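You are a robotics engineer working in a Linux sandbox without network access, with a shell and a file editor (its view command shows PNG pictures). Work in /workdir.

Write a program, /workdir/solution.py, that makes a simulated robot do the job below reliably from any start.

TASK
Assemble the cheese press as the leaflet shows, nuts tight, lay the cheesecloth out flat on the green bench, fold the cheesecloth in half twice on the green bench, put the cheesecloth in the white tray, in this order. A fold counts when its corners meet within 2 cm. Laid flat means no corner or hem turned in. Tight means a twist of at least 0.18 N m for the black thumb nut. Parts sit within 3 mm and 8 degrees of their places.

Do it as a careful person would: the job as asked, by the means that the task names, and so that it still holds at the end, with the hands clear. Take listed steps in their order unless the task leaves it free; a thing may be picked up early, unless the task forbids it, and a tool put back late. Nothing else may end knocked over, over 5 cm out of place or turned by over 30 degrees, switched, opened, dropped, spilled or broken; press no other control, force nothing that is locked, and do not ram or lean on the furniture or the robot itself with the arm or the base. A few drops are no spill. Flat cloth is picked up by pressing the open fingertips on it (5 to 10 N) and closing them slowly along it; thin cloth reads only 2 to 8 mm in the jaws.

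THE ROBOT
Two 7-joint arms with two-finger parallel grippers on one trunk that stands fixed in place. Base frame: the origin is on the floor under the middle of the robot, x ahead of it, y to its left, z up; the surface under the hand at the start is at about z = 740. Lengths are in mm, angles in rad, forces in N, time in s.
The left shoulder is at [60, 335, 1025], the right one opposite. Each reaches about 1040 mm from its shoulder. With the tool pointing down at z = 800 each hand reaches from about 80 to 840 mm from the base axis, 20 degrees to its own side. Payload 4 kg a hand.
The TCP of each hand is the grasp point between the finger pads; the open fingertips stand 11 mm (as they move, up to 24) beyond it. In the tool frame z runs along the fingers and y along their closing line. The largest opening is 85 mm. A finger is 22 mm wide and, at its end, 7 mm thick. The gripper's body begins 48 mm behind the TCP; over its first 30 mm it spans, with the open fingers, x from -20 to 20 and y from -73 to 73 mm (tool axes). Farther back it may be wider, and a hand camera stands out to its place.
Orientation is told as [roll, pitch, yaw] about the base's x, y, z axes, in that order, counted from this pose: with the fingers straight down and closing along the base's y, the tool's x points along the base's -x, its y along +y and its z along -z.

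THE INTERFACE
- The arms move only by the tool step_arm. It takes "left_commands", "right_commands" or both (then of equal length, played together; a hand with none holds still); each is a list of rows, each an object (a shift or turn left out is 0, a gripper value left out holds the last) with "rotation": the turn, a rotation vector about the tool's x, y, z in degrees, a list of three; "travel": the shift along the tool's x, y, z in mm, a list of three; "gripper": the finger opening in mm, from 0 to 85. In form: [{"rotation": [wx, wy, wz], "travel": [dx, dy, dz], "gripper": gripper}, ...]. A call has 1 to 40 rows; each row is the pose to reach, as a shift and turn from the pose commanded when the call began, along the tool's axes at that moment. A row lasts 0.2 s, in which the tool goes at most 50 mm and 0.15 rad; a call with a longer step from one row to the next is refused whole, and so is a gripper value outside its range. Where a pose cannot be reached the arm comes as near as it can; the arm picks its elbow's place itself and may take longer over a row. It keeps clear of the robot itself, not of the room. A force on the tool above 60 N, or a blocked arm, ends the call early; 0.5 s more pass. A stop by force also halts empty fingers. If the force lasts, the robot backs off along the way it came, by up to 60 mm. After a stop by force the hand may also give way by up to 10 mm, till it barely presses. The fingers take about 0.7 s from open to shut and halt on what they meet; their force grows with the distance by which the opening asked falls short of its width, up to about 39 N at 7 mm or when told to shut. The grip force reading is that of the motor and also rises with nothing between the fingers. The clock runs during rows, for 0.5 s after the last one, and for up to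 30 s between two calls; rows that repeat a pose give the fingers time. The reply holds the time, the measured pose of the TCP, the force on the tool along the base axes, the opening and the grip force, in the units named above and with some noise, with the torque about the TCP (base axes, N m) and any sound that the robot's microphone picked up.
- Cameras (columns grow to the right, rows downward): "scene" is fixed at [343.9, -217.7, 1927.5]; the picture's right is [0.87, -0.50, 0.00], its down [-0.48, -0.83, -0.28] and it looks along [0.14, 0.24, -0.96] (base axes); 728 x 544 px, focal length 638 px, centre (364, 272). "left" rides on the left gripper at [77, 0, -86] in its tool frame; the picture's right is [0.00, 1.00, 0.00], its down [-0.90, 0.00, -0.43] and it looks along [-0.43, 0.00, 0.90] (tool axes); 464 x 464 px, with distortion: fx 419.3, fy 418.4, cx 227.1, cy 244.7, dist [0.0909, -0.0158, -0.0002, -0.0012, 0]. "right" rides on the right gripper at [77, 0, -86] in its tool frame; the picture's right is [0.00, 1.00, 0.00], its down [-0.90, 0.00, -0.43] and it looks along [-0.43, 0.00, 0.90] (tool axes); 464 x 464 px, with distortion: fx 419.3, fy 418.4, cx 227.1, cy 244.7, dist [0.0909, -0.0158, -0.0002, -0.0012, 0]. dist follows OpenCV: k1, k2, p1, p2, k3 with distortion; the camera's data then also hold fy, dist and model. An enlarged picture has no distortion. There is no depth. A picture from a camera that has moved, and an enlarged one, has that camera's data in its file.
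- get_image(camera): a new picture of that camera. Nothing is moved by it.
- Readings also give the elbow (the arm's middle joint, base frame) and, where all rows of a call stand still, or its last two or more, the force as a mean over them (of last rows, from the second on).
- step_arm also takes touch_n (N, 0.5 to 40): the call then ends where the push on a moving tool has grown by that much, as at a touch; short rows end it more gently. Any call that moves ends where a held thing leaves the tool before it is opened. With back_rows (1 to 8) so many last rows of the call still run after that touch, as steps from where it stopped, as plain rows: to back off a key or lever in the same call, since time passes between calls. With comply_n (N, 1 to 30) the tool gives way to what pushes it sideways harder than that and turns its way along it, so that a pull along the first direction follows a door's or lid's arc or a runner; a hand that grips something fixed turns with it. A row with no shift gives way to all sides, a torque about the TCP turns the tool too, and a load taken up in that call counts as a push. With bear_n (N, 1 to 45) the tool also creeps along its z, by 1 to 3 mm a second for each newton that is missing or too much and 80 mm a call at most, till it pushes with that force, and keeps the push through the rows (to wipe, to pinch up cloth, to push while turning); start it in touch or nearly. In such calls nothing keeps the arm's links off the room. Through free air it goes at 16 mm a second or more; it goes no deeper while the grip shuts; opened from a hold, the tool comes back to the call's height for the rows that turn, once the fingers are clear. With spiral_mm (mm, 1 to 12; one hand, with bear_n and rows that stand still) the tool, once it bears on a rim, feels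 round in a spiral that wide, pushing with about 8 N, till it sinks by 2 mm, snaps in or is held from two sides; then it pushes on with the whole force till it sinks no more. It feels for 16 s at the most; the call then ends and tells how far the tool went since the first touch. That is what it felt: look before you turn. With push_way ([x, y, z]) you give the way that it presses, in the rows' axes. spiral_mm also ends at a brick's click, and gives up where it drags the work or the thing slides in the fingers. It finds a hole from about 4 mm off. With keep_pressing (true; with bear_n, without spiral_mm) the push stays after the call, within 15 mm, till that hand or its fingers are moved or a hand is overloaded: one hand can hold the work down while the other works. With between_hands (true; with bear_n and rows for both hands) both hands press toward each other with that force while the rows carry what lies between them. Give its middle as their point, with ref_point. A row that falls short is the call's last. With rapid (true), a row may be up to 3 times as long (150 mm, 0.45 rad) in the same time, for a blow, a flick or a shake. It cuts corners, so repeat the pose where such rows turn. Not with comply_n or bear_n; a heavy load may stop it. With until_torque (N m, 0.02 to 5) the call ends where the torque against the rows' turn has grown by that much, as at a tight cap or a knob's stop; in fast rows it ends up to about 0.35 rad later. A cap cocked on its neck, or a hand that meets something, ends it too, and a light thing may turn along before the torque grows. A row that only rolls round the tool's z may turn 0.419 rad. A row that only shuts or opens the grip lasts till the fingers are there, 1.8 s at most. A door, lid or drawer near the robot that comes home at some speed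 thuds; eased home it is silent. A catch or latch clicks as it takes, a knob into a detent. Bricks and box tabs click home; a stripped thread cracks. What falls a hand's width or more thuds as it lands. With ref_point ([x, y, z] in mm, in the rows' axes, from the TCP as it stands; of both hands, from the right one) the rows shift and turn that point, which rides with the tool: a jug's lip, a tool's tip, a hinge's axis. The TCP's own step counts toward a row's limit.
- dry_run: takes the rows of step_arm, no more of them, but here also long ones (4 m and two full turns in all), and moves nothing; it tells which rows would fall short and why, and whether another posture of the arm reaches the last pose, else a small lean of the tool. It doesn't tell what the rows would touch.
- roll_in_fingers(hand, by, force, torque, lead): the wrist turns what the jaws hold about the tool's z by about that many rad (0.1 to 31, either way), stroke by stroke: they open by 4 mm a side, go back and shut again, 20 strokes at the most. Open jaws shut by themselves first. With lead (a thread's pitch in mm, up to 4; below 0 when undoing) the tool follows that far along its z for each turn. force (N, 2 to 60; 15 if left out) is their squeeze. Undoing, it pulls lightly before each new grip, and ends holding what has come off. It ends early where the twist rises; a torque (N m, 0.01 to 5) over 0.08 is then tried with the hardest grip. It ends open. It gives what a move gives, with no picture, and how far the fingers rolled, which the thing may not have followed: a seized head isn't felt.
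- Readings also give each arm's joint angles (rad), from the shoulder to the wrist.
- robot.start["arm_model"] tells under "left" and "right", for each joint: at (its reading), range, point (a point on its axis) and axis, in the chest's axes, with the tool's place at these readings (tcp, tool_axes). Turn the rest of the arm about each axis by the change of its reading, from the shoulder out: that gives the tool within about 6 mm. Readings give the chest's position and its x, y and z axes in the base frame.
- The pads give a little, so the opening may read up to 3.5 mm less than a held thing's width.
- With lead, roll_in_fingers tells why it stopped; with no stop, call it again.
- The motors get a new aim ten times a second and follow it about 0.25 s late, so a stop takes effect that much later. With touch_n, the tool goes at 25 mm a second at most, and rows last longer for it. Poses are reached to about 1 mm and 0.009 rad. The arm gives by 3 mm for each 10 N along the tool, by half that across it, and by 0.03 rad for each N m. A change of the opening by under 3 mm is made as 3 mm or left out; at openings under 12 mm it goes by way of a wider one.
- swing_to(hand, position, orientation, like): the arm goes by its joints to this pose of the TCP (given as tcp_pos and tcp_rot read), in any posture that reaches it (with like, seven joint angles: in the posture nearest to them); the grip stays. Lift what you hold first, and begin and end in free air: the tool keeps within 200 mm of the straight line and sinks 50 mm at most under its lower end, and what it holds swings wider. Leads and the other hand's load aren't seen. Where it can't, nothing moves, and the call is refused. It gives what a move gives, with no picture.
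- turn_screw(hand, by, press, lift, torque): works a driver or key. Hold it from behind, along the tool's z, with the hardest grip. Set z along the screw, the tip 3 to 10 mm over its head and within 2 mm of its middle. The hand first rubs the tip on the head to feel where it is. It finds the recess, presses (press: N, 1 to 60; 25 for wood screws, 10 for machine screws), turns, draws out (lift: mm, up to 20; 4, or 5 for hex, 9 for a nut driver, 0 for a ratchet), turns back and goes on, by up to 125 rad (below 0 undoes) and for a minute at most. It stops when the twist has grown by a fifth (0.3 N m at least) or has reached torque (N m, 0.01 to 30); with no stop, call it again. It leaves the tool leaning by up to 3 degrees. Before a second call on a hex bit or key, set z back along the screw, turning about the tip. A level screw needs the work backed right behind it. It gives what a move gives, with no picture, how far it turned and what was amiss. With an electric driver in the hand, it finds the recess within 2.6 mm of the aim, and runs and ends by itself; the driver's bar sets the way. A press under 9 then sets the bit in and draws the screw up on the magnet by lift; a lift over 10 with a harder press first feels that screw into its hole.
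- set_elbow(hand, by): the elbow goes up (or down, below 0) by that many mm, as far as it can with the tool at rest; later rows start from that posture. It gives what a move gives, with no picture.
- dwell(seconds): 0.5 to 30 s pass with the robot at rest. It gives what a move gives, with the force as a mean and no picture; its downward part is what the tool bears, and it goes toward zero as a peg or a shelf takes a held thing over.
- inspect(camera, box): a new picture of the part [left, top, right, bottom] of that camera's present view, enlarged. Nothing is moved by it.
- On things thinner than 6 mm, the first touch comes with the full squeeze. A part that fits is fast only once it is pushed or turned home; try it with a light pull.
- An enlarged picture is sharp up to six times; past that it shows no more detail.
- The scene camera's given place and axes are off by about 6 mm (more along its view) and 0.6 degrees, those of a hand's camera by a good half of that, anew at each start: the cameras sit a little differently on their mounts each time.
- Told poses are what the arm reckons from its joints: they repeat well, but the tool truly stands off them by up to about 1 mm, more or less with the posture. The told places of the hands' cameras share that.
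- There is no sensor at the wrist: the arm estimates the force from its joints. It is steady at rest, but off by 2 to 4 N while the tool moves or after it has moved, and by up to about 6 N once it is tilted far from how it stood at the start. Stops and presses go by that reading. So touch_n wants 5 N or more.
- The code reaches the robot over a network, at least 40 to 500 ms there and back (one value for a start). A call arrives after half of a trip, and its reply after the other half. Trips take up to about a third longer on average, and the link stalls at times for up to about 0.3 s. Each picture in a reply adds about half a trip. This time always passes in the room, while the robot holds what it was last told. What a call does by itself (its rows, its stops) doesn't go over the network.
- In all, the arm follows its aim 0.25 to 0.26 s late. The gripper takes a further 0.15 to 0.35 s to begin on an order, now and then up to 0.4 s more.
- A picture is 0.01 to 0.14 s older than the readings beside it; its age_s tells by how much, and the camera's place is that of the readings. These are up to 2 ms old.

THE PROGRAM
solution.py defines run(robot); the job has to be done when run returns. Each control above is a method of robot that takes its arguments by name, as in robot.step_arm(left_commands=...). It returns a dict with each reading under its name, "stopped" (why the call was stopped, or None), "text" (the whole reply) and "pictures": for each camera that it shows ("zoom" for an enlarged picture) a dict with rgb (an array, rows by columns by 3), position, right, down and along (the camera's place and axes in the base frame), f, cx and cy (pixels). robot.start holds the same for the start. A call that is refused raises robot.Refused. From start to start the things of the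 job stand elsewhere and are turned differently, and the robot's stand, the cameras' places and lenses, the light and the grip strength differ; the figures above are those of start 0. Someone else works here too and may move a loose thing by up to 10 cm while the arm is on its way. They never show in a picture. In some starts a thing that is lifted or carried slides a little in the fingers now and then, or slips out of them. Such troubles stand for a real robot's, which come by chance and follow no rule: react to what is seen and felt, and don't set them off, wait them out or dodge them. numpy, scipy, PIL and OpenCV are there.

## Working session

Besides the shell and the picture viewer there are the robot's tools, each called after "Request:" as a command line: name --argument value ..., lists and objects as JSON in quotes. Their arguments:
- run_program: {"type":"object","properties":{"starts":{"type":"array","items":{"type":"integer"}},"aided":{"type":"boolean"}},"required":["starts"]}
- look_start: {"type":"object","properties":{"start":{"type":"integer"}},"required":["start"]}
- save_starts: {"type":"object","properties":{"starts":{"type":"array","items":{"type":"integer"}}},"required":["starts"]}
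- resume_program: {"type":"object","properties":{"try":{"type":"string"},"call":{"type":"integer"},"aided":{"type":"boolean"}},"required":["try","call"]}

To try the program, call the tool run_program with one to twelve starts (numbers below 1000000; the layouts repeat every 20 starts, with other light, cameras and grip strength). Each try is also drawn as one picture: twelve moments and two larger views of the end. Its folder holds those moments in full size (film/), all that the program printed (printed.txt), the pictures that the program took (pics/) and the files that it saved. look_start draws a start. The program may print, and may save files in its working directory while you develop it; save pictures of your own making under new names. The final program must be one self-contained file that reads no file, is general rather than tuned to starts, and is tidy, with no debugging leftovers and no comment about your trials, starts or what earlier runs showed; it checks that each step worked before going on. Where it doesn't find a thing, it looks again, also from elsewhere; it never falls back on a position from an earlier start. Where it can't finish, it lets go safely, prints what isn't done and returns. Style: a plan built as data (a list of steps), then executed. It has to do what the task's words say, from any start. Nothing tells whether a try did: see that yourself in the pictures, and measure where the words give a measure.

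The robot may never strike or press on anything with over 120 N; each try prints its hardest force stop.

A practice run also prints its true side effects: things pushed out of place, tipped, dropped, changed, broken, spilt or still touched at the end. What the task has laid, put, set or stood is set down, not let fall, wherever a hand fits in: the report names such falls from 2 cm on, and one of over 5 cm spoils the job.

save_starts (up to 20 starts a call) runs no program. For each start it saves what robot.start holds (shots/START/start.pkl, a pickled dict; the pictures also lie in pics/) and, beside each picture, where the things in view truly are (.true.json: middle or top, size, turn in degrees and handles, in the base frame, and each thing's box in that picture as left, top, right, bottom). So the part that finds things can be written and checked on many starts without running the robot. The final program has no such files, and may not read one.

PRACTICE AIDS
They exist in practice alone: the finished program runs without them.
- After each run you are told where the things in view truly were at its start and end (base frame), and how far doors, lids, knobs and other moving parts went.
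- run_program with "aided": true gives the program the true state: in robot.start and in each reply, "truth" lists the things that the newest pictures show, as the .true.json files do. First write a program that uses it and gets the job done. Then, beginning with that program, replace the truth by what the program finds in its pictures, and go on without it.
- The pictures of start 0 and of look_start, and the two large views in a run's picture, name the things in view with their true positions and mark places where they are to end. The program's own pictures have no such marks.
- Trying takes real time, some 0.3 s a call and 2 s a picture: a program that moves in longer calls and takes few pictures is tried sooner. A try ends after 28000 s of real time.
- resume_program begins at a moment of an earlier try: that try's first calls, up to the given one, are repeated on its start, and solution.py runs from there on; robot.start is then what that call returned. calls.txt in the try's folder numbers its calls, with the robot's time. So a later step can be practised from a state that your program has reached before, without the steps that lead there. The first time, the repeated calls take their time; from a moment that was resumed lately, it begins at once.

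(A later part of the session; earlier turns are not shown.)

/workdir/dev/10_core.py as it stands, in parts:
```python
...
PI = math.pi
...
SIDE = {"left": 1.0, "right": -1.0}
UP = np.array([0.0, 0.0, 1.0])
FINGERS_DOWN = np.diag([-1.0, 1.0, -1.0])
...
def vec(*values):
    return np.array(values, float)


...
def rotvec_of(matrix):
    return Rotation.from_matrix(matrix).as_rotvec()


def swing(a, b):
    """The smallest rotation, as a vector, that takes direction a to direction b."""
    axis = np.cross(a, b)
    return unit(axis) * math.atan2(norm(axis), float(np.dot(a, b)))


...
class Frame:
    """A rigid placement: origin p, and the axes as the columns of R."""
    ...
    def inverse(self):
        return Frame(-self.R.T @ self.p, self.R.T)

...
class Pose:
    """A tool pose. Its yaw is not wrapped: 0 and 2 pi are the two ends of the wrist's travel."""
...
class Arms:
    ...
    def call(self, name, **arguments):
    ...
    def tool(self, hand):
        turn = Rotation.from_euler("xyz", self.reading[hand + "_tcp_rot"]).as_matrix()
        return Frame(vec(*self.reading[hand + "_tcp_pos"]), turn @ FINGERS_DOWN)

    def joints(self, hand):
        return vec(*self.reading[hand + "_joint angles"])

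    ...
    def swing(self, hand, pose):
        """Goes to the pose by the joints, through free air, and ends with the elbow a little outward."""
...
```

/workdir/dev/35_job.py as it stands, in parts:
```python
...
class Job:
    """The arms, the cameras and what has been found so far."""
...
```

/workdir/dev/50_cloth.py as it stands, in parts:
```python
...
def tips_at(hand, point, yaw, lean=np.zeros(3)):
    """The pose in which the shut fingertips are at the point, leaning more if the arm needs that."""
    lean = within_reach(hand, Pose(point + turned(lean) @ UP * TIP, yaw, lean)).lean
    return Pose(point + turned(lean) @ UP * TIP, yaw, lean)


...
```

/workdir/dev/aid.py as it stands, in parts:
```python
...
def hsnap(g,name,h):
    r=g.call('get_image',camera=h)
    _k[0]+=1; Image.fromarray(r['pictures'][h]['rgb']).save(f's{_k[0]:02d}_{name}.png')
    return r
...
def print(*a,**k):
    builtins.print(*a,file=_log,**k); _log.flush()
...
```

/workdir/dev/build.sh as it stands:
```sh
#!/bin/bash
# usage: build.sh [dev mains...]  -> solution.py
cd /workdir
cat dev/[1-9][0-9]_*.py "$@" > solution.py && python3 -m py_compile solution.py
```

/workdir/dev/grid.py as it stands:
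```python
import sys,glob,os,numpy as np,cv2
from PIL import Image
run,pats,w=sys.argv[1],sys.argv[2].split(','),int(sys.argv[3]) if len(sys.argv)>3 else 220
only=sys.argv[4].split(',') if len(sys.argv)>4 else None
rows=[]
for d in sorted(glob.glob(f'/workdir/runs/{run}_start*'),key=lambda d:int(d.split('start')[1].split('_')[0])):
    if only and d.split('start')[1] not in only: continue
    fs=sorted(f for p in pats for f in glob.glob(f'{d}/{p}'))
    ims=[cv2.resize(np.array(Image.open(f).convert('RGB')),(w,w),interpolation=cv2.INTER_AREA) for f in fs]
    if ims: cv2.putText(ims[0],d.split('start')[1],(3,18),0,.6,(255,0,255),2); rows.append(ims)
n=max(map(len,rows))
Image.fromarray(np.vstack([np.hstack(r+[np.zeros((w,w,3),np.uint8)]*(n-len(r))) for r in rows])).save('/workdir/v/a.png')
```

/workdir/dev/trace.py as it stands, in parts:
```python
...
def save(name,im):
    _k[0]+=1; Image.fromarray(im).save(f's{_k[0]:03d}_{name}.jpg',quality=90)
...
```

View /workdir/v/a.png

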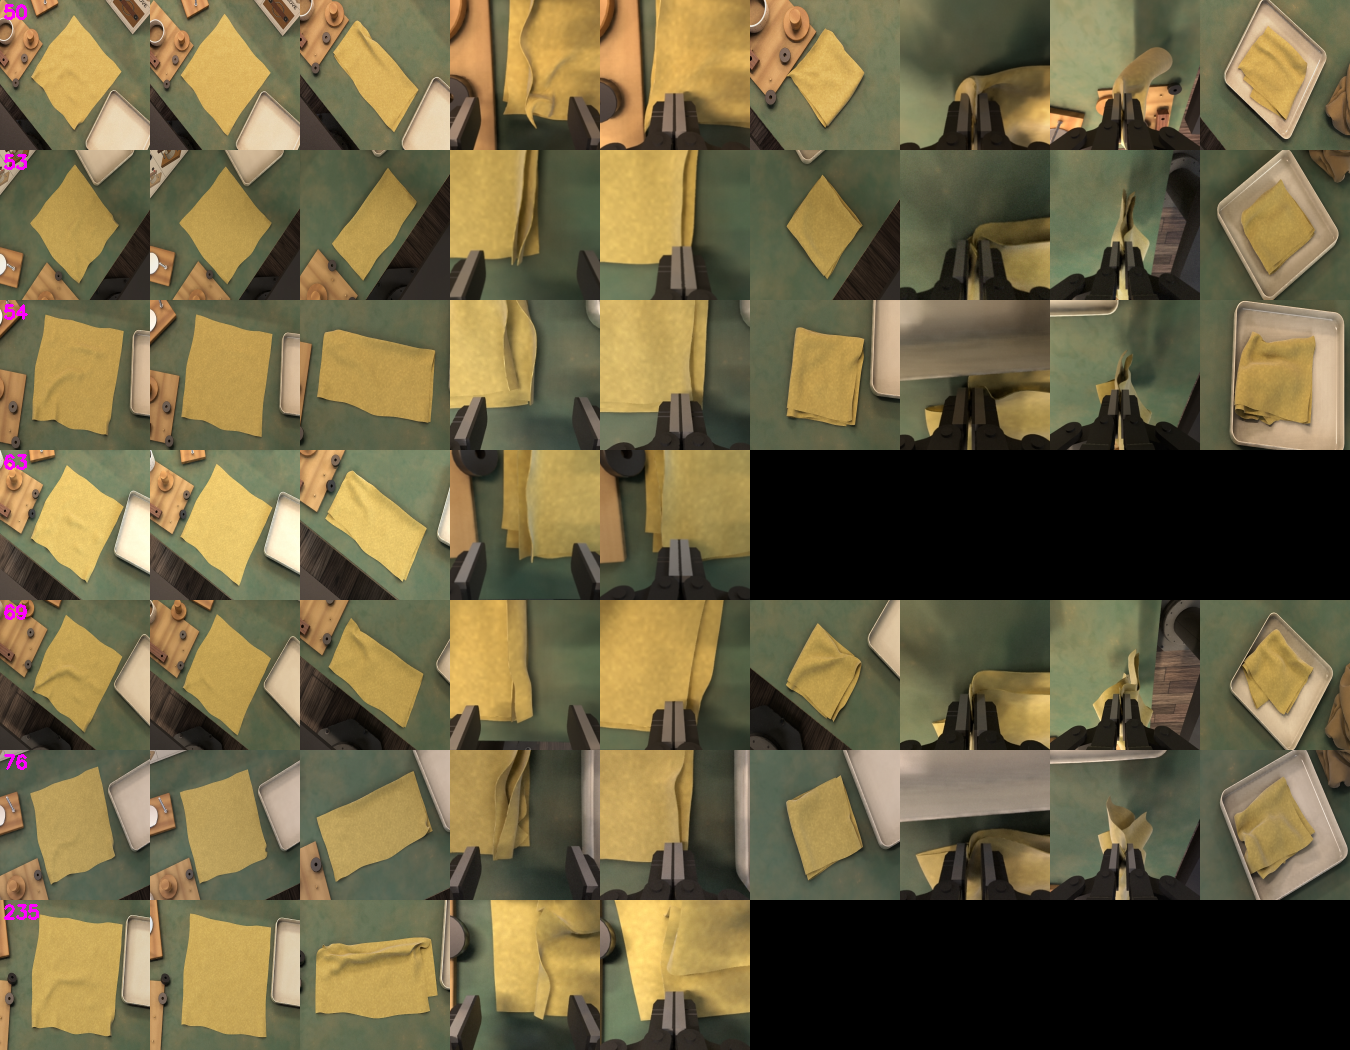

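```bash
cd /workdir; cat > dev/main_k1.py <<'E'
def side_pose(h,tip,a,psi,cam):
    k=SIDE[h]; d=vec(math.sin(psi),-k*math.cos(psi),0); z=d*math.sin(a)-UP*math.cos(a)
    x=np.cross(UP,d)*cam*-k   # cam=+1: camera toward the robot
    R=np.column_stack([x,np.cross(z,x),z]); return Frame(tip-z*20,R)
def run(robot):
    job=Job(robot); g=job.arms
    g.swing('right',Pose(vec(400,-300,1000),PI)); first=True
    for xe in(218,368):
      for a in(1.0,1.3,1.57):
        row=[]
        for psi in(.4,.8):
          for y in(-160,-60,40,140):
            F=side_pose('right',vec(xe-12,y,742),a,psi,1); S=g.tool('right').inverse()@F
            t=robot.dry_run(right_commands=[{'travel':S.p.tolist(),'rotation':np.degrees(rotvec_of(S.R)).tolist()}])['text']
            if first or (a==1.57 and psi==.4 and y==40 and xe==218): print(t[:700]); first=False
            row.append('P' if re.search(r'(another|other) posture[^.;]*reach',t) and 'no other' not in t else ('-' if 'short' in t else 'Y'))
          row.append(' ')
        print(xe,a,''.join(row))
    g.swing('right',tips_at('right',vec(230,-100,900),PI,vec(0,-.0,0))); hsnap(g,'a','right')
    F=side_pose('right',vec(170,60,760),1.57,.4,1)
    try:
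        g.swing('right',Pose(vec(250,-60,1000),PI/2))
        t=Rotation.from_matrix(F.R@FINGERS_DOWN).as_euler('xyz').tolist()
        g.call('swing_to',hand='right',position=(F.p+UP*100).tolist(),orientation=t); print(g.joints('right').round(2).tolist(),g.reading['right_elbow'])
        g.call('swing_to',hand='right',position=F.p.tolist(),orientation=t); print(g.joints('right').round(2).tolist(),g.reading['right_elbow'])
        hsnap(g,'b','right'); hsnap(g,'c','scene')
    except Trouble as e: print(e)
E
dev/build.sh dev/aid.py dev/main_k1.py
```

```text
(no output)
```

Request:
run_program --starts '[15]'

```text
start 15: the program ran to its end; ended at 20 s after 54 calls; force stops 0; side effects: none; picture: runs/040_start15/film.png
truly, at the start (base frame, mm): cheese press base middle [602.0, 333.0, 810.0], turned 13.0 degrees; cheese hoop middle [368.0, 473.0, 775.0], turned 126.0 degrees; wooden follower middle [390.0, 350.0, 784.0], turned -90.0 degrees; press bar middle [280.0, 410.0, 766.0], turned -90.0 degrees; black thumb nut middle [455.0, 239.0, 753.0], turned 79.0 degrees; black thumb nut middle [401.0, 242.0, 757.0], turned 103.0 degrees; cheesecloth middle [404.0, 48.0, 749.0], its own corners [[528.0, -50.0, 741.0], [552.0, 120.0, 741.0], [261.0, 140.0, 741.0], [279.0, -79.0, 741.0]], 58% lying open; green bench top [613.0, -70.0, 740.0], turned -90.0 degrees; cloth tray top [527.0, -281.0, 744.0], turned -94.0 degrees; press parts board middle [350.0, 375.0, 748.0], turned -90.0 degrees; white tray middle [527.0, -281.0, 755.0], turned -94.0 degrees
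truly, at the end (base frame, mm): cheese press base middle [602.0, 333.0, 810.0], turned 13.0 degrees; cheese hoop middle [368.0, 473.0, 775.0], turned 126.0 degrees; wooden follower middle [390.0, 350.0, 784.0], turned -90.0 degrees; press bar middle [280.0, 410.0, 766.0], turned -90.0 degrees; black thumb nut middle [455.0, 239.0, 753.0], turned 79.0 degrees; black thumb nut middle [401.0, 242.0, 757.0], turned 103.0 degrees; cheesecloth middle [404.0, 48.0, 749.0], its own corners [[528.0, -50.0, 741.0], [552.0, 120.0, 741.0], [261.0, 140.0, 741.0], [279.0, -79.0, 741.0]], 58% lying open; green bench top [613.0, -70.0, 740.0], turned -90.0 degrees; cloth tray top [527.0, -281.0, 744.0], turned -94.0 degrees; press parts board middle [350.0, 375.0, 748.0], turned -90.0 degrees; white tray middle [527.0, -281.0, 755.0], turned -94.0 degrees
```

```bash
cd /workdir; cat runs/040*/log.txt | cut -c1-700; python3 dev/grid.py 040 's0*' 450
```

```text
right hand would fall short: row 1 (row 1: joint 4 at its end (1 is at the shoulder); short by 232.0 mm and 1.902 rad; no clear posture reaches the last pose from here; it does with the tool turned by [0.105, 0.262, 0.436] rad about the base axes)
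218 1.0 ---- ---- 
218 1.3 ---- ---- 
right hand would fall short: row 1 (row 1: joint 4 at its end (1 is at the shoulder); short by 334.0 mm and 2.094 rad; no clear posture reaches the last pose from here)
218 1.57 ---- ---- 
368 1.0 --PP ---Y 
368 1.3 PPPP --PY 
368 1.57 PPPP ---- 
  !! swing_to was refused: it found no way there; nothing moved
swing_to was refused: it found no way there; nothing moved
```

View /workdir/v/a.png

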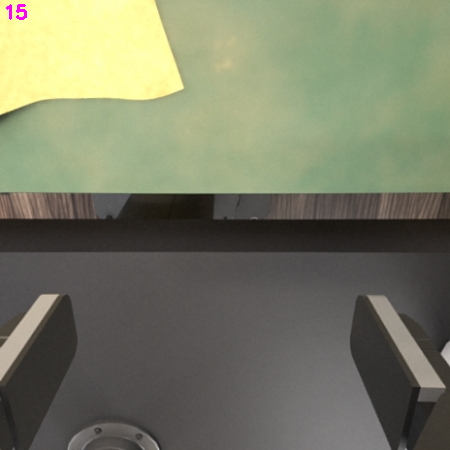

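```bash
cd /workdir; python3 - <<'E'
from PIL import Image
import glob
fs=[glob.glob(f'runs/039_start{n}/s*_t.png')[0] for n in(50,53,54,69,76)]
c=Image.new('RGB',(1600,320))
for i,f in enumerate(fs): c.paste(Image.open(f),(320*i,0))
c.save('v/a.png')
E
grep -n "def fingertip" -A14 dev/25_models.py; tail -32 runs/039_start54/calls.txt | cut -c1-160 | head -24
```

```text
74:def fingertip(gap):
75-    """How far the fingertips stand beyond the TCP at this opening."""
76-    return float(np.interp(gap, [0, 20, 40, 60, 85], [24.3, 23.8, 22.2, 18.8, 11.0]))
77-
78-
79-def fingers(gap):
80-    """The fingers and their knuckles in the tool's frame, a little too large."""
81-    inner, tip = gap / 2 - 1, fingertip(gap) + 1
82-    spans = [(12, inner, inner + 13, -40, tip), (16, inner + 2, inner + 22, -50, tip - 30), (21, inner, 80, -70, tip - 45)]
83-    return Shape([Block((-x, min(s * a, s * b), low), (x, max(s * a, s * b), high))
84-                  for x, a, b, low, high in spans for s in (-1, 1)])
85-
86-
87-def visible_edges(view, shape, frame):
88-    """The edge points that the picture should show: in the thing's frame, as pixels, and the pixels' normals."""
66 183.1 s step_arm
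67 184.3 s step_arm
68 184.7 s get_image
69 187.3 s step_arm
70 189.1 s step_arm
71 190.7 s step_arm
72 192.7 s dwell
73 194.0 s step_arm
74 196.4 s step_arm
75 202.2 s swing_to
76 207.8 s swing_to
77 208.2 s get_image
78 209.1 s inspect
79 216.4 s swing_to
80 220.6 s swing_to
81 222.6 s step_arm
82 224.4 s step_arm
83 226.1 s step_arm
84 228.7 s step_arm
85 229.2 s get_image
86 231.5 s step_arm
87 234.0 s step_arm
88 234.4 s get_image
89 237.9 s step_arm
```

View /workdir/v/a.png

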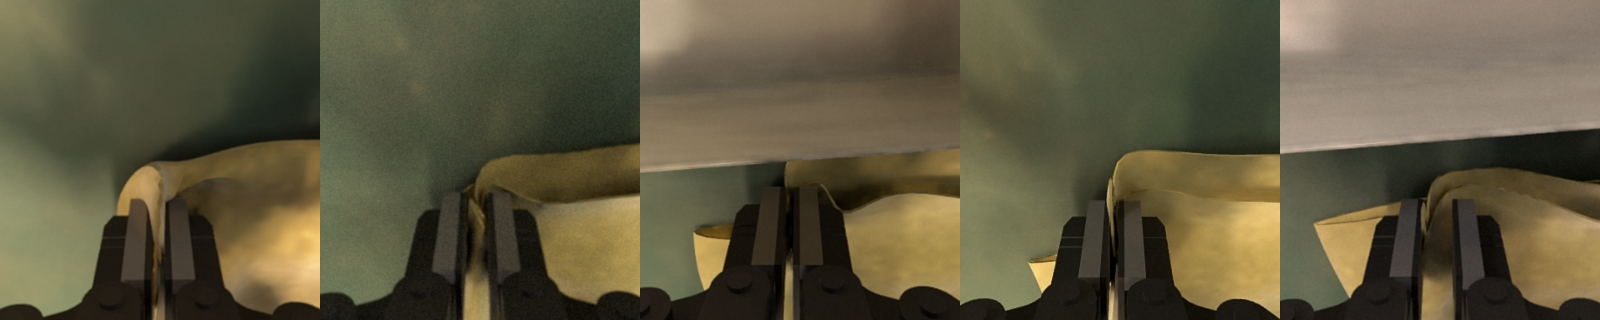

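```bash
cd /workdir && ls && ls dev && wc -l dev/*.py && cat dev/build.sh
```

```text
__pycache__
dev
pics
runs
shots
solution.py
start0
v
10_core.py
20_vision.py
25_models.py
30_parts.py
35_job.py
40_press.py
50_cloth.py
80_exec.py
aid.py
base0.py
build.sh
cdev.py
cl.py
cl2.py
counter
cs.sh
dims.py
grid.py
main_c1.py
main_c10.py
main_c11.py
main_c12.py
main_c13.py
main_c14.py
main_c15.py
main_c16.py
main_c17.py
main_c18.py
main_c2.py
main_c3.py
main_c4.py
main_c5.py
main_c6.py
main_c7.py
main_c8.py
main_c9.py
main_data.py
main_k1.py
main_p1.py
main_p2.py
main_p3.py
main_p4.py
main_p5.py
main_p6.py
main_r1.py
main_r2.py
mock.py
nip.py
old_50_cloth.py
show.py
sum.sh
tools.py
trace.py
   303 dev/10_core.py
    91 dev/20_vision.py
   269 dev/25_models.py
    26 dev/30_parts.py
    78 dev/35_job.py
   403 dev/40_press.py
   212 dev/50_cloth.py
    45 dev/80_exec.py
    51 dev/aid.py
    39 dev/base0.py
    33 dev/cdev.py
    49 dev/cl.py
    31 dev/cl2.py
    36 dev/dims.py
    12 dev/grid.py
    32 dev/main_c1.py
    41 dev/main_c10.py
    24 dev/main_c11.py
    27 dev/main_c12.py
    43 dev/main_c13.py
    31 dev/main_c14.py
    25 dev/main_c15.py
    47 dev/main_c16.py
    22 dev/main_c17.py
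    19 dev/main_c18.py
    51 dev/main_c2.py
    50 dev/main_c3.py
    70 dev/main_c4.py
    19 dev/main_c5.py
    85 dev/main_c6.py
    83 dev/main_c7.py
    40 dev/main_c8.py
    57 dev/main_c9.py
    37 dev/main_data.py
    27 dev/main_k1.py
    42 dev/main_p1.py
    16 dev/main_p2.py
    30 dev/main_p3.py
    35 dev/main_p4.py
    46 dev/main_p5.py
    11 dev/main_p6.py
    21 dev/main_r1.py
    40 dev/main_r2.py
    36 dev/mock.py
    89 dev/nip.py
   216 dev/old_50_cloth.py
     5 dev/show.py
    35 dev/tools.py
    47 dev/trace.py
  3177 total
#!/bin/bash
# usage: build.sh [dev mains...]  -> solution.py
cd /workdir
cat dev/[1-9][0-9]_*.py "$@" > solution.py && python3 -m py_compile solution.py
```

```bash
cd /workdir && cat dev/10_core.py
```

```text
"""Assemble the cheese press, then spread, fold and put away the cheesecloth.

Lengths are in mm and angles in rad, in the robot's base frame unless a name says otherwise.
"""
import math
from dataclasses import dataclass, field

import cv2
import numpy as np
from scipy import ndimage
from scipy.optimize import least_squares
from scipy.spatial.transform import Rotation

PI = math.pi
HANDS = ("left", "right")
SIDE = {"left": 1.0, "right": -1.0}
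UP = np.array([0.0, 0.0, 1.0])
FINGERS_DOWN = np.diag([-1.0, 1.0, -1.0])
BENCH = 740.0
TRAVEL_Z = 975.0


class Trouble(Exception):
    """A step did not work out; it may be tried again."""


# ---------------------------------------------------------------- geometry

def vec(*values):
    return np.array(values, float)


def norm(v):
    return float(np.linalg.norm(v))


def unit(v):
    return np.asarray(v, float) / max(norm(v), 1e-9)


def at_height(point, z):
    return vec(point[0], point[1], z)


def heading(v):
    return math.atan2(v[1], v[0])


def along(angle):
    return vec(math.cos(angle), math.sin(angle), 0.0)


def wrap(angle, period=2 * PI):
    return (angle + period / 2) % period - period / 2


def turned(rotvec):
    return Rotation.from_rotvec(rotvec).as_matrix()


def about_z(angle):
    return turned(UP * angle)


def rotvec_of(matrix):
    return Rotation.from_matrix(matrix).as_rotvec()


def swing(a, b):
    """The smallest rotation, as a vector, that takes direction a to direction b."""
    axis = np.cross(a, b)
    return unit(axis) * math.atan2(norm(axis), float(np.dot(a, b)))


@dataclass
class Frame:
    """A rigid placement: origin p, and the axes as the columns of R."""
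    p: np.ndarray
    R: np.ndarray = field(default_factory=lambda: np.eye(3))

    def __matmul__(self, other):
        return Frame(self.p + self.R @ other.p, self.R @ other.R)

    def inverse(self):
        return Frame(-self.R.T @ self.p, self.R.T)

    def place(self, points):
        return np.asarray(points, float) @ self.R.T + self.p

    def local(self, points):
        return (np.asarray(points, float) - self.p) @ self.R

    def nudged(self, step):
        return Frame(self.p + step[:3], turned(step[3:6]) @ self.R)

    @property
    def yaw(self):
        return heading(self.R[:, 0])

    @property
    def tilt(self):
        return math.acos(min(1.0, abs(self.R[2, 2])))


@dataclass
class Pose:
    """A tool pose. Its yaw is not wrapped: 0 and 2 pi are the two ends of the wrist's travel."""
    p: np.ndarray
    yaw: float = PI
    lean: np.ndarray = field(default_factory=lambda: np.zeros(3))

    @staticmethod
    def of(frame, near_yaw):
        lean = swing(-UP, frame.R[:, 2])
        yaw = heading((turned(-lean) @ frame.R @ FINGERS_DOWN)[:, 0])
        return Pose(frame.p.copy(), near_yaw + wrap(yaw - near_yaw), lean)

    @property
    def frame(self):
        return Frame(self.p, turned(self.lean) @ about_z(self.yaw) @ FINGERS_DOWN)

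    def shifted(self, shift):
        return Pose(self.p + shift, self.yaw, self.lean)

    def at(self, z):
        return Pose(at_height(self.p, z), self.yaw, self.lean)

    def toward(self, other, share):
        return Pose(self.p + (other.p - self.p) * share, self.yaw + (other.yaw - self.yaw) * share,
                    self.lean + (other.lean - self.lean) * share)


def shoulder(hand):
    return vec(60.0, 335.0 * SIDE[hand], 1025.0)


def easy_yaw(hand, point):
    """The yaw at which the wrist is in the middle of its travel over this point."""
    return PI + heading(point - shoulder(hand))


def nearest_yaw(yaw, wanted, period=2 * PI):
    return wanted + wrap(yaw - wanted, period)


def stretch(hand, pose):
    """How far the wrist is from the shoulder in this pose."""
    return norm(pose.p - 310 * pose.frame.R[:, 2] - shoulder(hand))


def within_reach(hand, pose):
    """The pose, leaning toward the shoulder or away from it as far as the arm needs."""
    inward = np.cross(UP, unit(at_height(shoulder(hand) - pose.p, 0)))
    way = inward if stretch(hand, pose) > 500 else -inward
    for angle in np.arange(0, 1.2, 0.02):
        leaning = Pose(pose.p, pose.yaw, pose.lean + way * angle)
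        if 248 < stretch(hand, leaning) < 724:
            break
    return leaning


# ---------------------------------------------------------------- the arms

class Arms:
    """Moves the two arms in base-frame poses and keeps their latest readings."""

    def __init__(self, robot):
        self.robot = robot
        self.reading = robot.start
        self.aim = {}
        for hand in HANDS:
            self.resync(hand)

    def call(self, name, **arguments):
        try:
            reply = getattr(self.robot, name)(**arguments)
        except self.robot.Refused as refusal:
            raise Trouble(f"{name} was refused: {refusal}") from refusal
        if "left_tcp_pos" in reply:
            self.reading = reply
        return reply

    def tool(self, hand):
        turn = Rotation.from_euler("xyz", self.reading[hand + "_tcp_rot"]).as_matrix()
        return Frame(vec(*self.reading[hand + "_tcp_pos"]), turn @ FINGERS_DOWN)

    def joints(self, hand):
        return vec(*self.reading[hand + "_joint angles"])

    def gap(self, hand):
        return float(self.reading[hand + "_finger_gap"])

    def force(self, hand):
        return vec(*self.reading.get(hand + "_mean force", self.reading[hand + "_ft_force"]))

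    def resync(self, hand):
        """Takes the measured pose as the aim. The last joint tells how far the wrist is wound."""
        tool = self.tool(hand)
        self.aim[hand] = Pose.of(tool, easy_yaw(hand, tool.p) - SIDE[hand] * self.joints(hand)[6])

    def rows(self, hand, poses, grips=None):
        start = self.aim[hand].frame.inverse()
        rows = []
        for i, pose in enumerate(poses):
            step = start @ pose.frame
            rows.append({"travel": step.p.tolist(), "rotation": np.degrees(rotvec_of(step.R)).tolist()})
            if grips is not None and grips[i] is not None:
                rows[-1]["gripper"] = float(grips[i])
        return rows

    def play(self, paths, grips=None, **options):
        """Runs one pose a row for each hand in paths. Returns why it was stopped, or None."""
        for first in range(0, len(next(iter(paths.values()))), 40):
            part = slice(first, first + 40)
            commands = {hand + "_commands": self.rows(hand, path[part], grips and grips[part])
                        for hand, path in paths.items()}
            reply = self.call("step_arm", **commands, **options)
            stopped = reply["stopped"] or ("out of reach" if "out of reach" in reply["text"] else None)
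            for hand, path in paths.items():
                self.aim[hand] = path[part][-1]
                if stopped or "bear_n" in options:
                    self.resync(hand)
            if stopped:
                return stopped
        return None

    def trace(self, routes, speed):
        """Cuts routes (equally many way poses for each hand) into rows."""
        paths = {hand: [] for hand in routes}
        here = {hand: self.aim[hand] for hand in routes}
        for goals in zip(*routes.values()):
            count = 1
            for hand, goal in zip(routes, goals):
                turn = abs(goal.yaw - here[hand].yaw) + norm(goal.lean - here[hand].lean)
                count = max(count, math.ceil(norm(goal.p - here[hand].p) / (0.2 * speed)), math.ceil(turn / 0.14))
            for hand, goal in zip(routes, goals):
                paths[hand] += [here[hand].toward(goal, (i + 1) / count) for i in range(count)]
                here[hand] = goal
        return paths

    def move_both(self, routes, speed=230.0, grip=None, rest=0, **options):
        paths = self.trace(routes, speed)
        paths = {hand: path + path[-1:] * rest for hand, path in paths.items()}
        count = len(next(iter(paths.values())))
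        return self.play(paths, None if grip is None else [grip] * count, **options)

    def move(self, hand, *route, **options):
        return self.move_both({hand: route}, **options)

    def grip(self, hand, opening):
        return self.play({hand: [self.aim[hand]] * 2}, [opening] * 2)

    def settle(self, hand, pose):
        """Goes to the pose and takes out what the readings show of the remaining error."""
        self.move(hand, pose, speed=100)
        for _ in range(3):
            tool, aim = Pose.of(self.tool(hand), pose.yaw), self.aim[hand]
            if norm((tool.p - pose.p)[:2]) < 0.3 and abs(tool.yaw - pose.yaw) < 0.003:
                return
            self.move(hand, Pose(aim.p + pose.p - tool.p, aim.yaw + pose.yaw - tool.yaw, aim.lean))

    def lower(self, hand, z, touch=7.0, speed=25.0):
        """Feels its way straight down to z. Returns how far above z it ended."""
        self.move(hand, self.aim[hand].at(z), speed=speed, touch_n=touch)
        return self.tool(hand).p[2] - z

    def press_down(self, paths, force, grips=None, **options):
        """Runs the paths while the hands push down with this force."""
        frame = self.aim[next(iter(paths))].frame
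        return self.play(paths, grips, bear_n=force, push_way=(frame.R.T @ -UP).tolist(), **options)

    def crossing(self, hand, pose, height):
        """A route to the pose that goes up to this height, across and down."""
        here = self.aim[hand]
        top = [here.at(max(here.p[2], height)), pose.at(max(pose.p[2], height))]
        return [within_reach(hand, way) for way in top] + [pose]

    def travel(self, hand, pose, height=TRAVEL_Z, **options):
        stopped = self.move(hand, *self.crossing(hand, pose, height), **options)
        if stopped and norm(self.tool(hand).p - pose.p) > 8:
            raise Trouble(f"the {hand} hand did not get through: {stopped}")

    def swing(self, hand, pose):
        """Goes to the pose by the joints, through free air, and ends with the elbow a little outward."""
        bearing = SIDE[hand] * heading(pose.p - shoulder(hand))
        twist = SIDE[hand] * (pose.yaw - easy_yaw(hand, pose.p))
        turn = Rotation.from_matrix(pose.frame.R @ FINGERS_DOWN).as_euler("xyz")
        self.call("swing_to", hand=hand, position=pose.p.tolist(), orientation=turn.tolist(),
                  like=[-bearing - 0.5, 0.6, -0.7, 1.4, 0.35, 1.3, -twist - 0.3])
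        self.resync(hand)

    def rise(self, height, hands=HANDS):
        low = [hand for hand in hands if self.aim[hand].p[2] < height - 5]
        if low:
            self.move_both({hand: [within_reach(hand, self.aim[hand].at(height))] for hand in low})

    def park(self, hands=HANDS):
        """Takes the arms out of the scene camera's way."""
        spots = {hand: Pose(vec(400, 620 * SIDE[hand], 1020), PI + 0.7 * SIDE[hand]) for hand in hands}
        away = [hand for hand in hands if norm(self.aim[hand].p - spots[hand].p) > 8]
        self.rise(TRAVEL_Z, away)
        for hand in sorted(away, key=lambda hand: self.aim[hand].p[0]):
            self.swing(hand, spots[hand])
```

```bash
cd /workdir && cat dev/50_cloth.py && cat dev/nip.py
```

```text
# ---------------------------------------------------------------- the cloth: seeing it

CLOTH = 310.0
CLOTH_TOP = BENCH + 3
CORNERS = ((1, -1), (1, 1), (-1, 1), (-1, -1))


@dataclass
class Sheet:
    """The cloth from above: its outline, and the rectangle that fits it, with x about away from the robot."""
    outline: np.ndarray
    frame: Frame
    size: np.ndarray

    @staticmethod
    def of(outline):
        yaw = wrap(math.radians(cv2.minAreaRect(outline[:, :2].astype(np.float32))[2]), PI / 2)
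        frame = Frame(outline.mean(axis=0), about_z(yaw))
        for _ in range(3):
            local, turns, ends = frame.local(outline), [], []
            for axis in (0, 1):
                across = local[:, 1 - axis]
                middle = np.abs(across) < 0.8 * np.percentile(np.abs(across), 90)
                for side in (-1, 1):
                    edge = middle & (local[:, axis] * side > 0)
                    slope, end = np.polyfit(across[edge], local[edge, axis], 1)
                    turns.append((slope if axis else -slope, edge.sum()))
                    ends.append(end)
            ends = np.reshape(ends, (2, 2))
            turn = np.average([turn for turn, _ in turns], weights=[count ** 2.0 for _, count in turns])
            frame = frame @ Frame(vec(*ends.mean(axis=1), 0), about_z(turn))
        return Sheet(outline, frame, ends[:, 1] - ends[:, 0])

    @property
    def corners(self):
        """Far right, far left, near left and near right."""
        local = self.frame.local(self.outline)[:, :2]
        return self.outline[[np.argmax(local @ signs) for signs in CORNERS]]

    @property
    def area(self):
        return cv2.contourArea(self.outline[:, :2].astype(np.float32))

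    def span(self, axis, place):
        """The two ends of the cloth along one of its axes, on the line that is this far from its middle."""
        local = self.frame.local(self.outline)
        halves = [local[local[:, axis] * side > 0] for side in (-1, 1)]
        misses = [np.abs(half[:, 1 - axis] - place) for half in halves]
        return [self.frame.place(half[miss < miss.min() + 15].mean(axis=0)) for half, miss in zip(halves, misses)]

    def corner_way(self, corner):
        """The direction that halves the cloth's angle at this corner, pointing in."""
        offsets = self.outline - corner
        distance = np.linalg.norm(offsets, axis=1)
        ways = (offsets / np.maximum(distance, 1)[:, None])[(distance > 15) & (distance < 42)]
        sides = np.cross(ways.mean(axis=0), ways)[:, 2] > 0
        return heading(unit(ways[sides].mean(axis=0)) + unit(ways[~sides].mean(axis=0)))


def cloth_mask(view):
    tints = view.bench_tints(1.2)
    return cleaned((tints[..., 1] < -0.15) & (-tints[..., 1] > 0.62 * tints[..., 0]), 5)


def cloth_outline(view):
    for contour in contours_of(cloth_mask(view))[:1]:
        outline = view.on_level(contour, CLOTH_TOP)
        if cv2.contourArea(outline[:, :2].astype(np.float32)) > 0.1 * CLOTH ** 2:
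            return outline
    raise Trouble("the cloth was not found")


def see_cloth(job):
    rough = cloth_outline(job.survey())
    low, high = rough.min(axis=0), rough.max(axis=0)
    return Sheet.of(cloth_outline(job.zoom((low + high) / 2, *((high - low)[:2] / 2 + 30))))


def find_lane(job, back, ahead, half_width, wanted):
    """The frame near the wanted point that has most bare bench round this rectangle, and that margin."""
    room = job.room(cv2.dilate(cloth_mask(job.overview), np.ones((7, 7), np.uint8)))
    spots = [(x, y) for x in np.arange(-back, ahead + 1, (back + ahead) / 24) for y in (-half_width, half_width)]
    spots += [(x, y) for x in (-back, 0, ahead) for y in np.linspace(-half_width, half_width, 25)]
    distance = np.linalg.norm(GROUND - at_height(wanted, BENCH), axis=-1)
    choices = []
    for yaw in np.radians(np.arange(-20, 21, 4)):
        shifts = (about_z(yaw)[:2, :2] @ np.transpose(spots)).T / GRID
        spare = np.min([ndimage.shift(room, -shift, order=0, cval=-50) for shift in shifts], axis=0)
        rating = np.minimum(spare, 16) - 0.0008 * distance ** 2 - 12 * abs(yaw)
        choices.append((rating.max(), GROUND.reshape(-1, 3)[rating.argmax()], yaw, spare.flat[rating.argmax()]))
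    _, place, yaw, spare = max(choices, key=lambda choice: choice[0])
    return Frame(place, about_z(yaw)), spare


# ---------------------------------------------------------------- the cloth: holding it

TIP = fingertip(0)


def tips_at(hand, point, yaw, lean=np.zeros(3)):
    """The pose in which the shut fingertips are at the point, leaning more if the arm needs that."""
    lean = within_reach(hand, Pose(point + turned(lean) @ UP * TIP, yaw, lean)).lean
    return Pose(point + turned(lean) @ UP * TIP, yaw, lean)


@dataclass
class Nip:
    """A hand's place at a ridge of cloth: where its shut fingertips are, and which way is out across the ridge.

    camera is 1 or -1 for the way along the ridge that the hand's camera is on; splay leans the wrist that way.
    """
    point: np.ndarray
    out: float
    camera: float
    splay: float = 0.0

    def pose(self, hand, roll=0.0):
        """With a roll, the wrist leans inward across the ridge."""
        ridge = along(self.out + self.camera * PI / 2)
        yaw = nearest_yaw(heading(ridge) + PI, easy_yaw(hand, self.point))
        lean = turned(np.cross(along(self.out), UP) * roll) @ turned(np.cross(UP, ridge) * self.splay)
        level = Pose.of(Frame(self.point, lean @ about_z(yaw) @ FINGERS_DOWN), yaw)
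        return tips_at(hand, self.point, level.yaw, level.lean)

    def moved(self, outward=0.0, up=0.0):
        return Nip(self.point + along(self.out) * outward + UP * up, self.out, self.camera, self.splay)

    def toward(self, other, share):
        return Nip(self.point + (other.point - self.point) * share, self.out + wrap(other.out - self.out) * share,
                   self.camera, self.splay + (other.splay - self.splay) * share)


def posed(nips, outward=0.0, up=0.0, roll=0.0):
    return {hand: nip.moved(outward, up).pose(hand, roll) for hand, nip in nips.items()}


def carry(job, *stages, **options):
    """Moves the hands together through stages, each of which has a pose for every one of them."""
    job.arms.move_both({hand: [stage[hand] for stage in stages] for hand in stages[0]}, **options)


def come_over(job, poses, opening):
    """Brings the hands through free air to a little above these poses."""
    arms = job.arms
    middle = np.mean([pose.p for pose in poses.values()], axis=0)
    for hand in sorted(poses, key=lambda hand: -poses[hand].p[0]):
        if norm((arms.aim[hand].p - poses[hand].p)[:2]) > 200:
            arms.rise(TRAVEL_Z, [hand])
            aside = poses[hand].shifted(unit(at_height(poses[hand].p - middle, 0)) * 30)
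            arms.swing(hand, within_reach(hand, aside.at(TRAVEL_Z)))
    carry(job, {hand: pose.shifted(UP * 60) for hand, pose in poses.items()}, grip=opening)


def pinch(job, poses, opening, force, sweeps=None, step=6):
    """Presses the open fingers on the cloth and shuts them slowly.

    A hand with a sweep moves that way meanwhile, so that one finger stays put and the other scoops an edge up.
    """
    arms = job.arms
    come_over(job, poses, opening)
    touch = {}
    for hand, pose in poses.items():
        lean = norm(pose.lean)
        touch[hand] = pose.shifted(UP * (11 * math.sin(lean) - (TIP - fingertip(opening)) * math.cos(lean)))
    arms.move_both({hand: [pose.shifted(UP * rise) for rise in (40, 8, 4, 1)] for hand, pose in touch.items()}, grip=opening)
    arms.play({hand: [arms.aim[hand]] * 4 for hand in poses}, bear_n=force)
    gaps = [*np.linspace(opening, 14, math.ceil((opening - 14) / step) + 1)[1:], 0, 0, 0, 0]
    paths = {}
    for hand in poses:
        start, sweep = arms.aim[hand], sweeps[hand] if sweeps else 0
        paths[hand] = [start.shifted(sweep * (opening - gap) / 2 + UP * 0.7 * (fingertip(gap + step) - fingertip(opening)))
                       for gap in gaps]
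    arms.play(paths, gaps, bear_n=force)
    check_holding(job, poses)


def check_holding(job, hands=HANDS):
    for hand in hands:
        if not 1.2 < job.arms.gap(hand) < 16:
            raise Trouble(f"the {hand} hand does not hold the cloth")


def scoop(job, nips, opening=44.0, force=8.0, outside=4.0, roll=0.0):
    """One finger pins the cloth near its edge and the other pushes the edge up against it. Returns the holds."""
    ways = {hand: -along(nip.out) for hand, nip in nips.items()}
    pinch(job, posed(nips, outside - opening / 2, roll=-roll), opening, force, ways)
    return {hand: nip.moved(outside - opening) for hand, nip in nips.items()}


def open_along(job, ways, opening):
    """Opens the fingers while each hand moves its way by half the opening."""
    arms = job.arms
    gaps = [*np.linspace(14, opening, math.ceil((opening - 14) / 8) + 1), opening]
    arms.play({hand: [arms.aim[hand].shifted(way * gap / 2) for gap in gaps] for hand, way in ways.items()}, gaps)


def lift_off(job, hands=HANDS, by=34.0):
    arms = job.arms
    carry(job, {hand: within_reach(hand, arms.aim[hand].shifted(UP * by)) for hand in hands}, speed=100)


def pat(job, nips, strokes, force=5.0):
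    """Brings the shut fingertips down on the cloth by way of these (outward, up) places."""
    def stage(outward, up):
        return {hand: nip.moved(outward, up + 11 * abs(math.sin(nip.splay))).pose(hand) for hand, nip in nips.items()}

    arms = job.arms
    carry(job, stage(strokes[0][0], 40), grip=0, rest=3)
    carry(job, *(stage(*stroke) for stroke in strokes), speed=70)
    arms.play({hand: [arms.aim[hand]] * 4 for hand in nips}, bear_n=force)
def zs(job,tag,cam='right'):
    r=job.arms.call('get_image',camera=cam); _k[0]+=1; Image.fromarray(r['pictures'][cam]['rgb'][90:410,67:387]).save(f's{_k[0]:02d}_{tag}.png')
def report(job,tag):
    s=see_cloth(job); K=truecorners(); D=K-K.mean(0); D=D@s.frame.R; print(tag,I(s.size),'SPREAD',spreadof(K),'x',I(D[:,0]),'y',I(D[:,1]),'z',I(K[:,2]-740)); return s
def Q(job): print(' q',*[job.arms.joints(h).round(1).tolist() for h in HANDS])
def axes(s): return [at_height(c,BENCH) for c in s.corners],s.frame.R[:,0],s.frame.R[:,1]
def variant():
    f='/workdir/dev/counter'; v=int(open(f).read()); open(f,'w').write(str(v+1)); return v
def flatrep(tag):
    K=truecorners(); F=Frame((K[0]+K[1])/2,about_z(heading(K[1]-K[0])-PI/2)); L=F.local(K)
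    print(tag,'w',round(norm(K[1]-K[0])),'K2',I(L[2]),'K3',I(L[3]))
def line(lane,held,half,x,z,out,roll=0.0,splay=None):
    return {h:Nip(lane.place(vec(x,half*SIDE[h],z)),lane.yaw+out,n.camera,n.splay if splay is None else splay).pose(h,roll) for h,n in held.items()}
def spread_end(job,s,lane,inset,op=44):
    C=dict(zip(HANDS,s.corners[2:])); N={}
    for h in HANDS:
        o=s.corner_way(C[h])+SIDE[h]*PI/4+PI
        N[h]=Nip(at_height(C[h],BENCH)+along(o+SIDE[h]*PI/2)*inset,o,-1)
    print(' outs',[round(math.degrees(n.out-PI)) for n in N.values()])
    held=scoop(job,N,op,7); half=CLOTH/2-inset+1
    near=lane.local((held['left'].point+held['right'].point)/2)[0]
    L=lambda x,z,d=0,r=0: line(lane,held,half-d,x,z,PI,r)
    carry(job,posed(held,0,36),speed=100)
    carry(job,L(near+40,135,6),L(40,300),L(200,300,0,-.2),speed=200,rest=1); check_holding(job)
    carry(job,L(200,280,0,-.2),L(0,44),L(-60,13),L(-112,11),speed=150,rest=1)
    carry(job,L(-117,3),speed=80)
    open_along(job,dict.fromkeys(HANDS,-lane.R[:,0]),46); lift_off(job); zs(job,'s'); flatrep('s0')
    return {h:Nip(lane.place(vec(-155,min(half,141)*SIDE[h],0)),lane.yaw+PI,-1) for h in HANDS}
def spread_side(job,s,lane):
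    C=dict(zip(HANDS,s.corners[2:])); N={}
    for h in HANDS:
        o=s.corner_way(C[h])-SIDE[h]*PI/4+PI
        N[h]=Nip(at_height(C[h],BENCH)+along(o-SIDE[h]*PI/2)*6,o,-SIDE[h])
    held=scoop(job,N,40,7,3); half=CLOTH/2-36
    near=lane.local((held['left'].point+held['right'].point)/2)[0]
    def L(x,z,d=0,r=0): return {h:Nip(lane.place(vec(x,(half-d)*SIDE[h],z)),lane.yaw+SIDE[h]*PI/2,-SIDE[h],-r).pose(h) for h in HANDS}
    carry(job,posed(held,0,36),speed=100)
    carry(job,L(near+40,135,5),L(40,320),L(200,320,0,.2),speed=200,rest=1); check_holding(job)
    carry(job,L(200,296,0,.2),L(-20,46),L(-70,13),L(-141,11),speed=150,rest=1)
    carry(job,L(-146,3),speed=80)
    open_along(job,{h:lane.R[:,1]*SIDE[h] for h in HANDS},46); lift_off(job); zs(job,'s'); flatrep('s0')
def stretch_pair(job,A,B,by=14,inset=9,yaws=None):
    """left presses at A, right at B"""
    g=job.arms; u=unit(at_height(A-B,0)); P={'left':A,'right':B}
    N={h:tips_at(h,at_height(P[h],BENCH),easy_yaw(h,P[h])) for h in HANDS}
    come_over(job,N,0); carry(job,*[{h:N[h].shifted(UP*z) for h in HANDS} for z in(20,8,3)],grip=0)
    g.play({h:[g.aim[h]]*4 for h in HANDS},bear_n=5)
    g.play({h:[g.aim[h].shifted(u*SIDE[h]*by*k/5) for k in(1,2,3,4,5,5)] for h in HANDS},bear_n=5); lift_off(job)
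def fold_h(job,s,strip,op=48,half=128,depth=24,drag=50,roll=.55,side=0):
    g=job.arms; o=s.frame.yaw
    l,r=(np.mean(s.span(0,y),axis=0) for y in(122,-122)); a=(heading(l-r)-PI/2+o)/2
    F=Frame(at_height((l+r)/2,BENCH+2),about_z(a)); held={h:Nip(F.place(vec(0,half*SIDE[h],0)),a,-SIDE[h]) for h in HANDS}
    pinch(job,posed(held),op,8)
    half+=2; L=CLOTH/2+8-depth; end=CLOTH/4-depth
    carry(job,line(F,held,half,0,23,0),line(F,held,half,0,188,0),speed=130); check_holding(job)
    P=lambda back,z,sh=0: line(strip,held,half,end-back,z,0,-roll*sh)
    carry(job,P(L+drag,190),speed=130,rest=2); check_holding(job)
    carry(job,P(L+drag,L+15),P(20+.6*drag,45,.7),P(12,12,1),P(0,8,1),speed=120,rest=1)
    ah=strip.R[:,0]
    open_along(job,dict.fromkeys(HANDS,ah+UP*math.sin(roll)),30)
    g.move_both({h:[g.aim[h].shifted(ah*14),within_reach(h,g.aim[h].shifted(ah*24+UP*30))] for h in HANDS},speed=100)
def fold_over(job,s,far,short=34,height=13,op=44,outside=5,dwell=0,crease=False):
    C,X,Y=axes(s); near=[h for h in HANDS if h!=far][0]; k=int(SIDE[far]); o=s.frame.yaw-k*PI/2
    a,b=((C[0],C[3]),(C[1],C[2]))[::k]
    N,to=({far:Nip(e[0]-X*20,o,k,.2),near:Nip(e[1]+X*16,o,k,-.28)} for e in (a,b))
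    held=scoop(job,N,op,8,outside)
    ends={h:n.moved(short) for h,n in to.items()}
    D=np.mean([norm(ends[h].point-held[h].point) for h in held])
    st=lambda sh,z: posed({h:held[h].toward(ends[h],sh) for h in held},0,z)
    carry(job,st(.04,18),st(.42,.42*D),st(.58,.42*D),st(.88,height+.12*D),speed=110); check_holding(job)
    carry(job,st(1,height),speed=60,rest=1)
    open_along(job,{h:-along(n.out) for h,n in to.items()},56); lift_off(job); zs(job,'c',near); print(' z0',I(truecorners()[:,2]-740))
    pat(job,to,[(40,12),(14,11),(6,7)])
    if dwell: job.arms.call('dwell',seconds=dwell)
    lift_off(job); zs(job,'c',near)
    if crease:
        pat(job,{h:n.moved(148) for h,n in to.items()},[(0,20),(0,10),(0,5)],8); job.arms.call('dwell',seconds=max(dwell,1)); lift_off(job)
def transfer(job,s,tray,op=50,outside=5,force=9,tip=.07,taut=0):
    g=job.arms; C,X,Y=axes(s); o=s.frame.yaw; ty=wrap(tray.yaw,PI/2); t=along(ty)
    N={'left':Nip(C[1]-Y*20,o,-1,-.28),'right':Nip(C[0]+Y*20,o,-1,.2)}
    held=scoop(job,N,op,force,outside,tip); zs(job,'t')
    mid=np.mean([n.point for n in held.values()],0); turn=ty-o
    def st(m,turn,z): return {h:Nip(at_height(m,z)+about_z(turn)@(n.point-mid+unit(n.point-mid)*taut),o+turn,n.camera,n.splay).pose(h) for h,n in held.items()}
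    carry(job,st(mid,0,775),speed=80)
    carry(job,st(mid-along(o)*60,0,925),speed=110); check_holding(job,held)
    K=hang(job,'h',['right']); K=(K-K.mean(0)*[1,1,0])@s.frame.R; print('H',spreadof(K),'x',I(K[:,0]),'y',I(K[:,1]),I(K[:,2]))
    carry(job,st(tray.p-t*85,turn,925),speed=130,rest=2); check_holding(job,held)
    carry(job,st(tray.p-t*85,turn,880),st(tray.p+t*5,turn,785),st(tray.p+t*42,turn,754),speed=100,rest=1)
    open_along(job,dict.fromkeys(held,t),40); lift_off(job,held,70)
```

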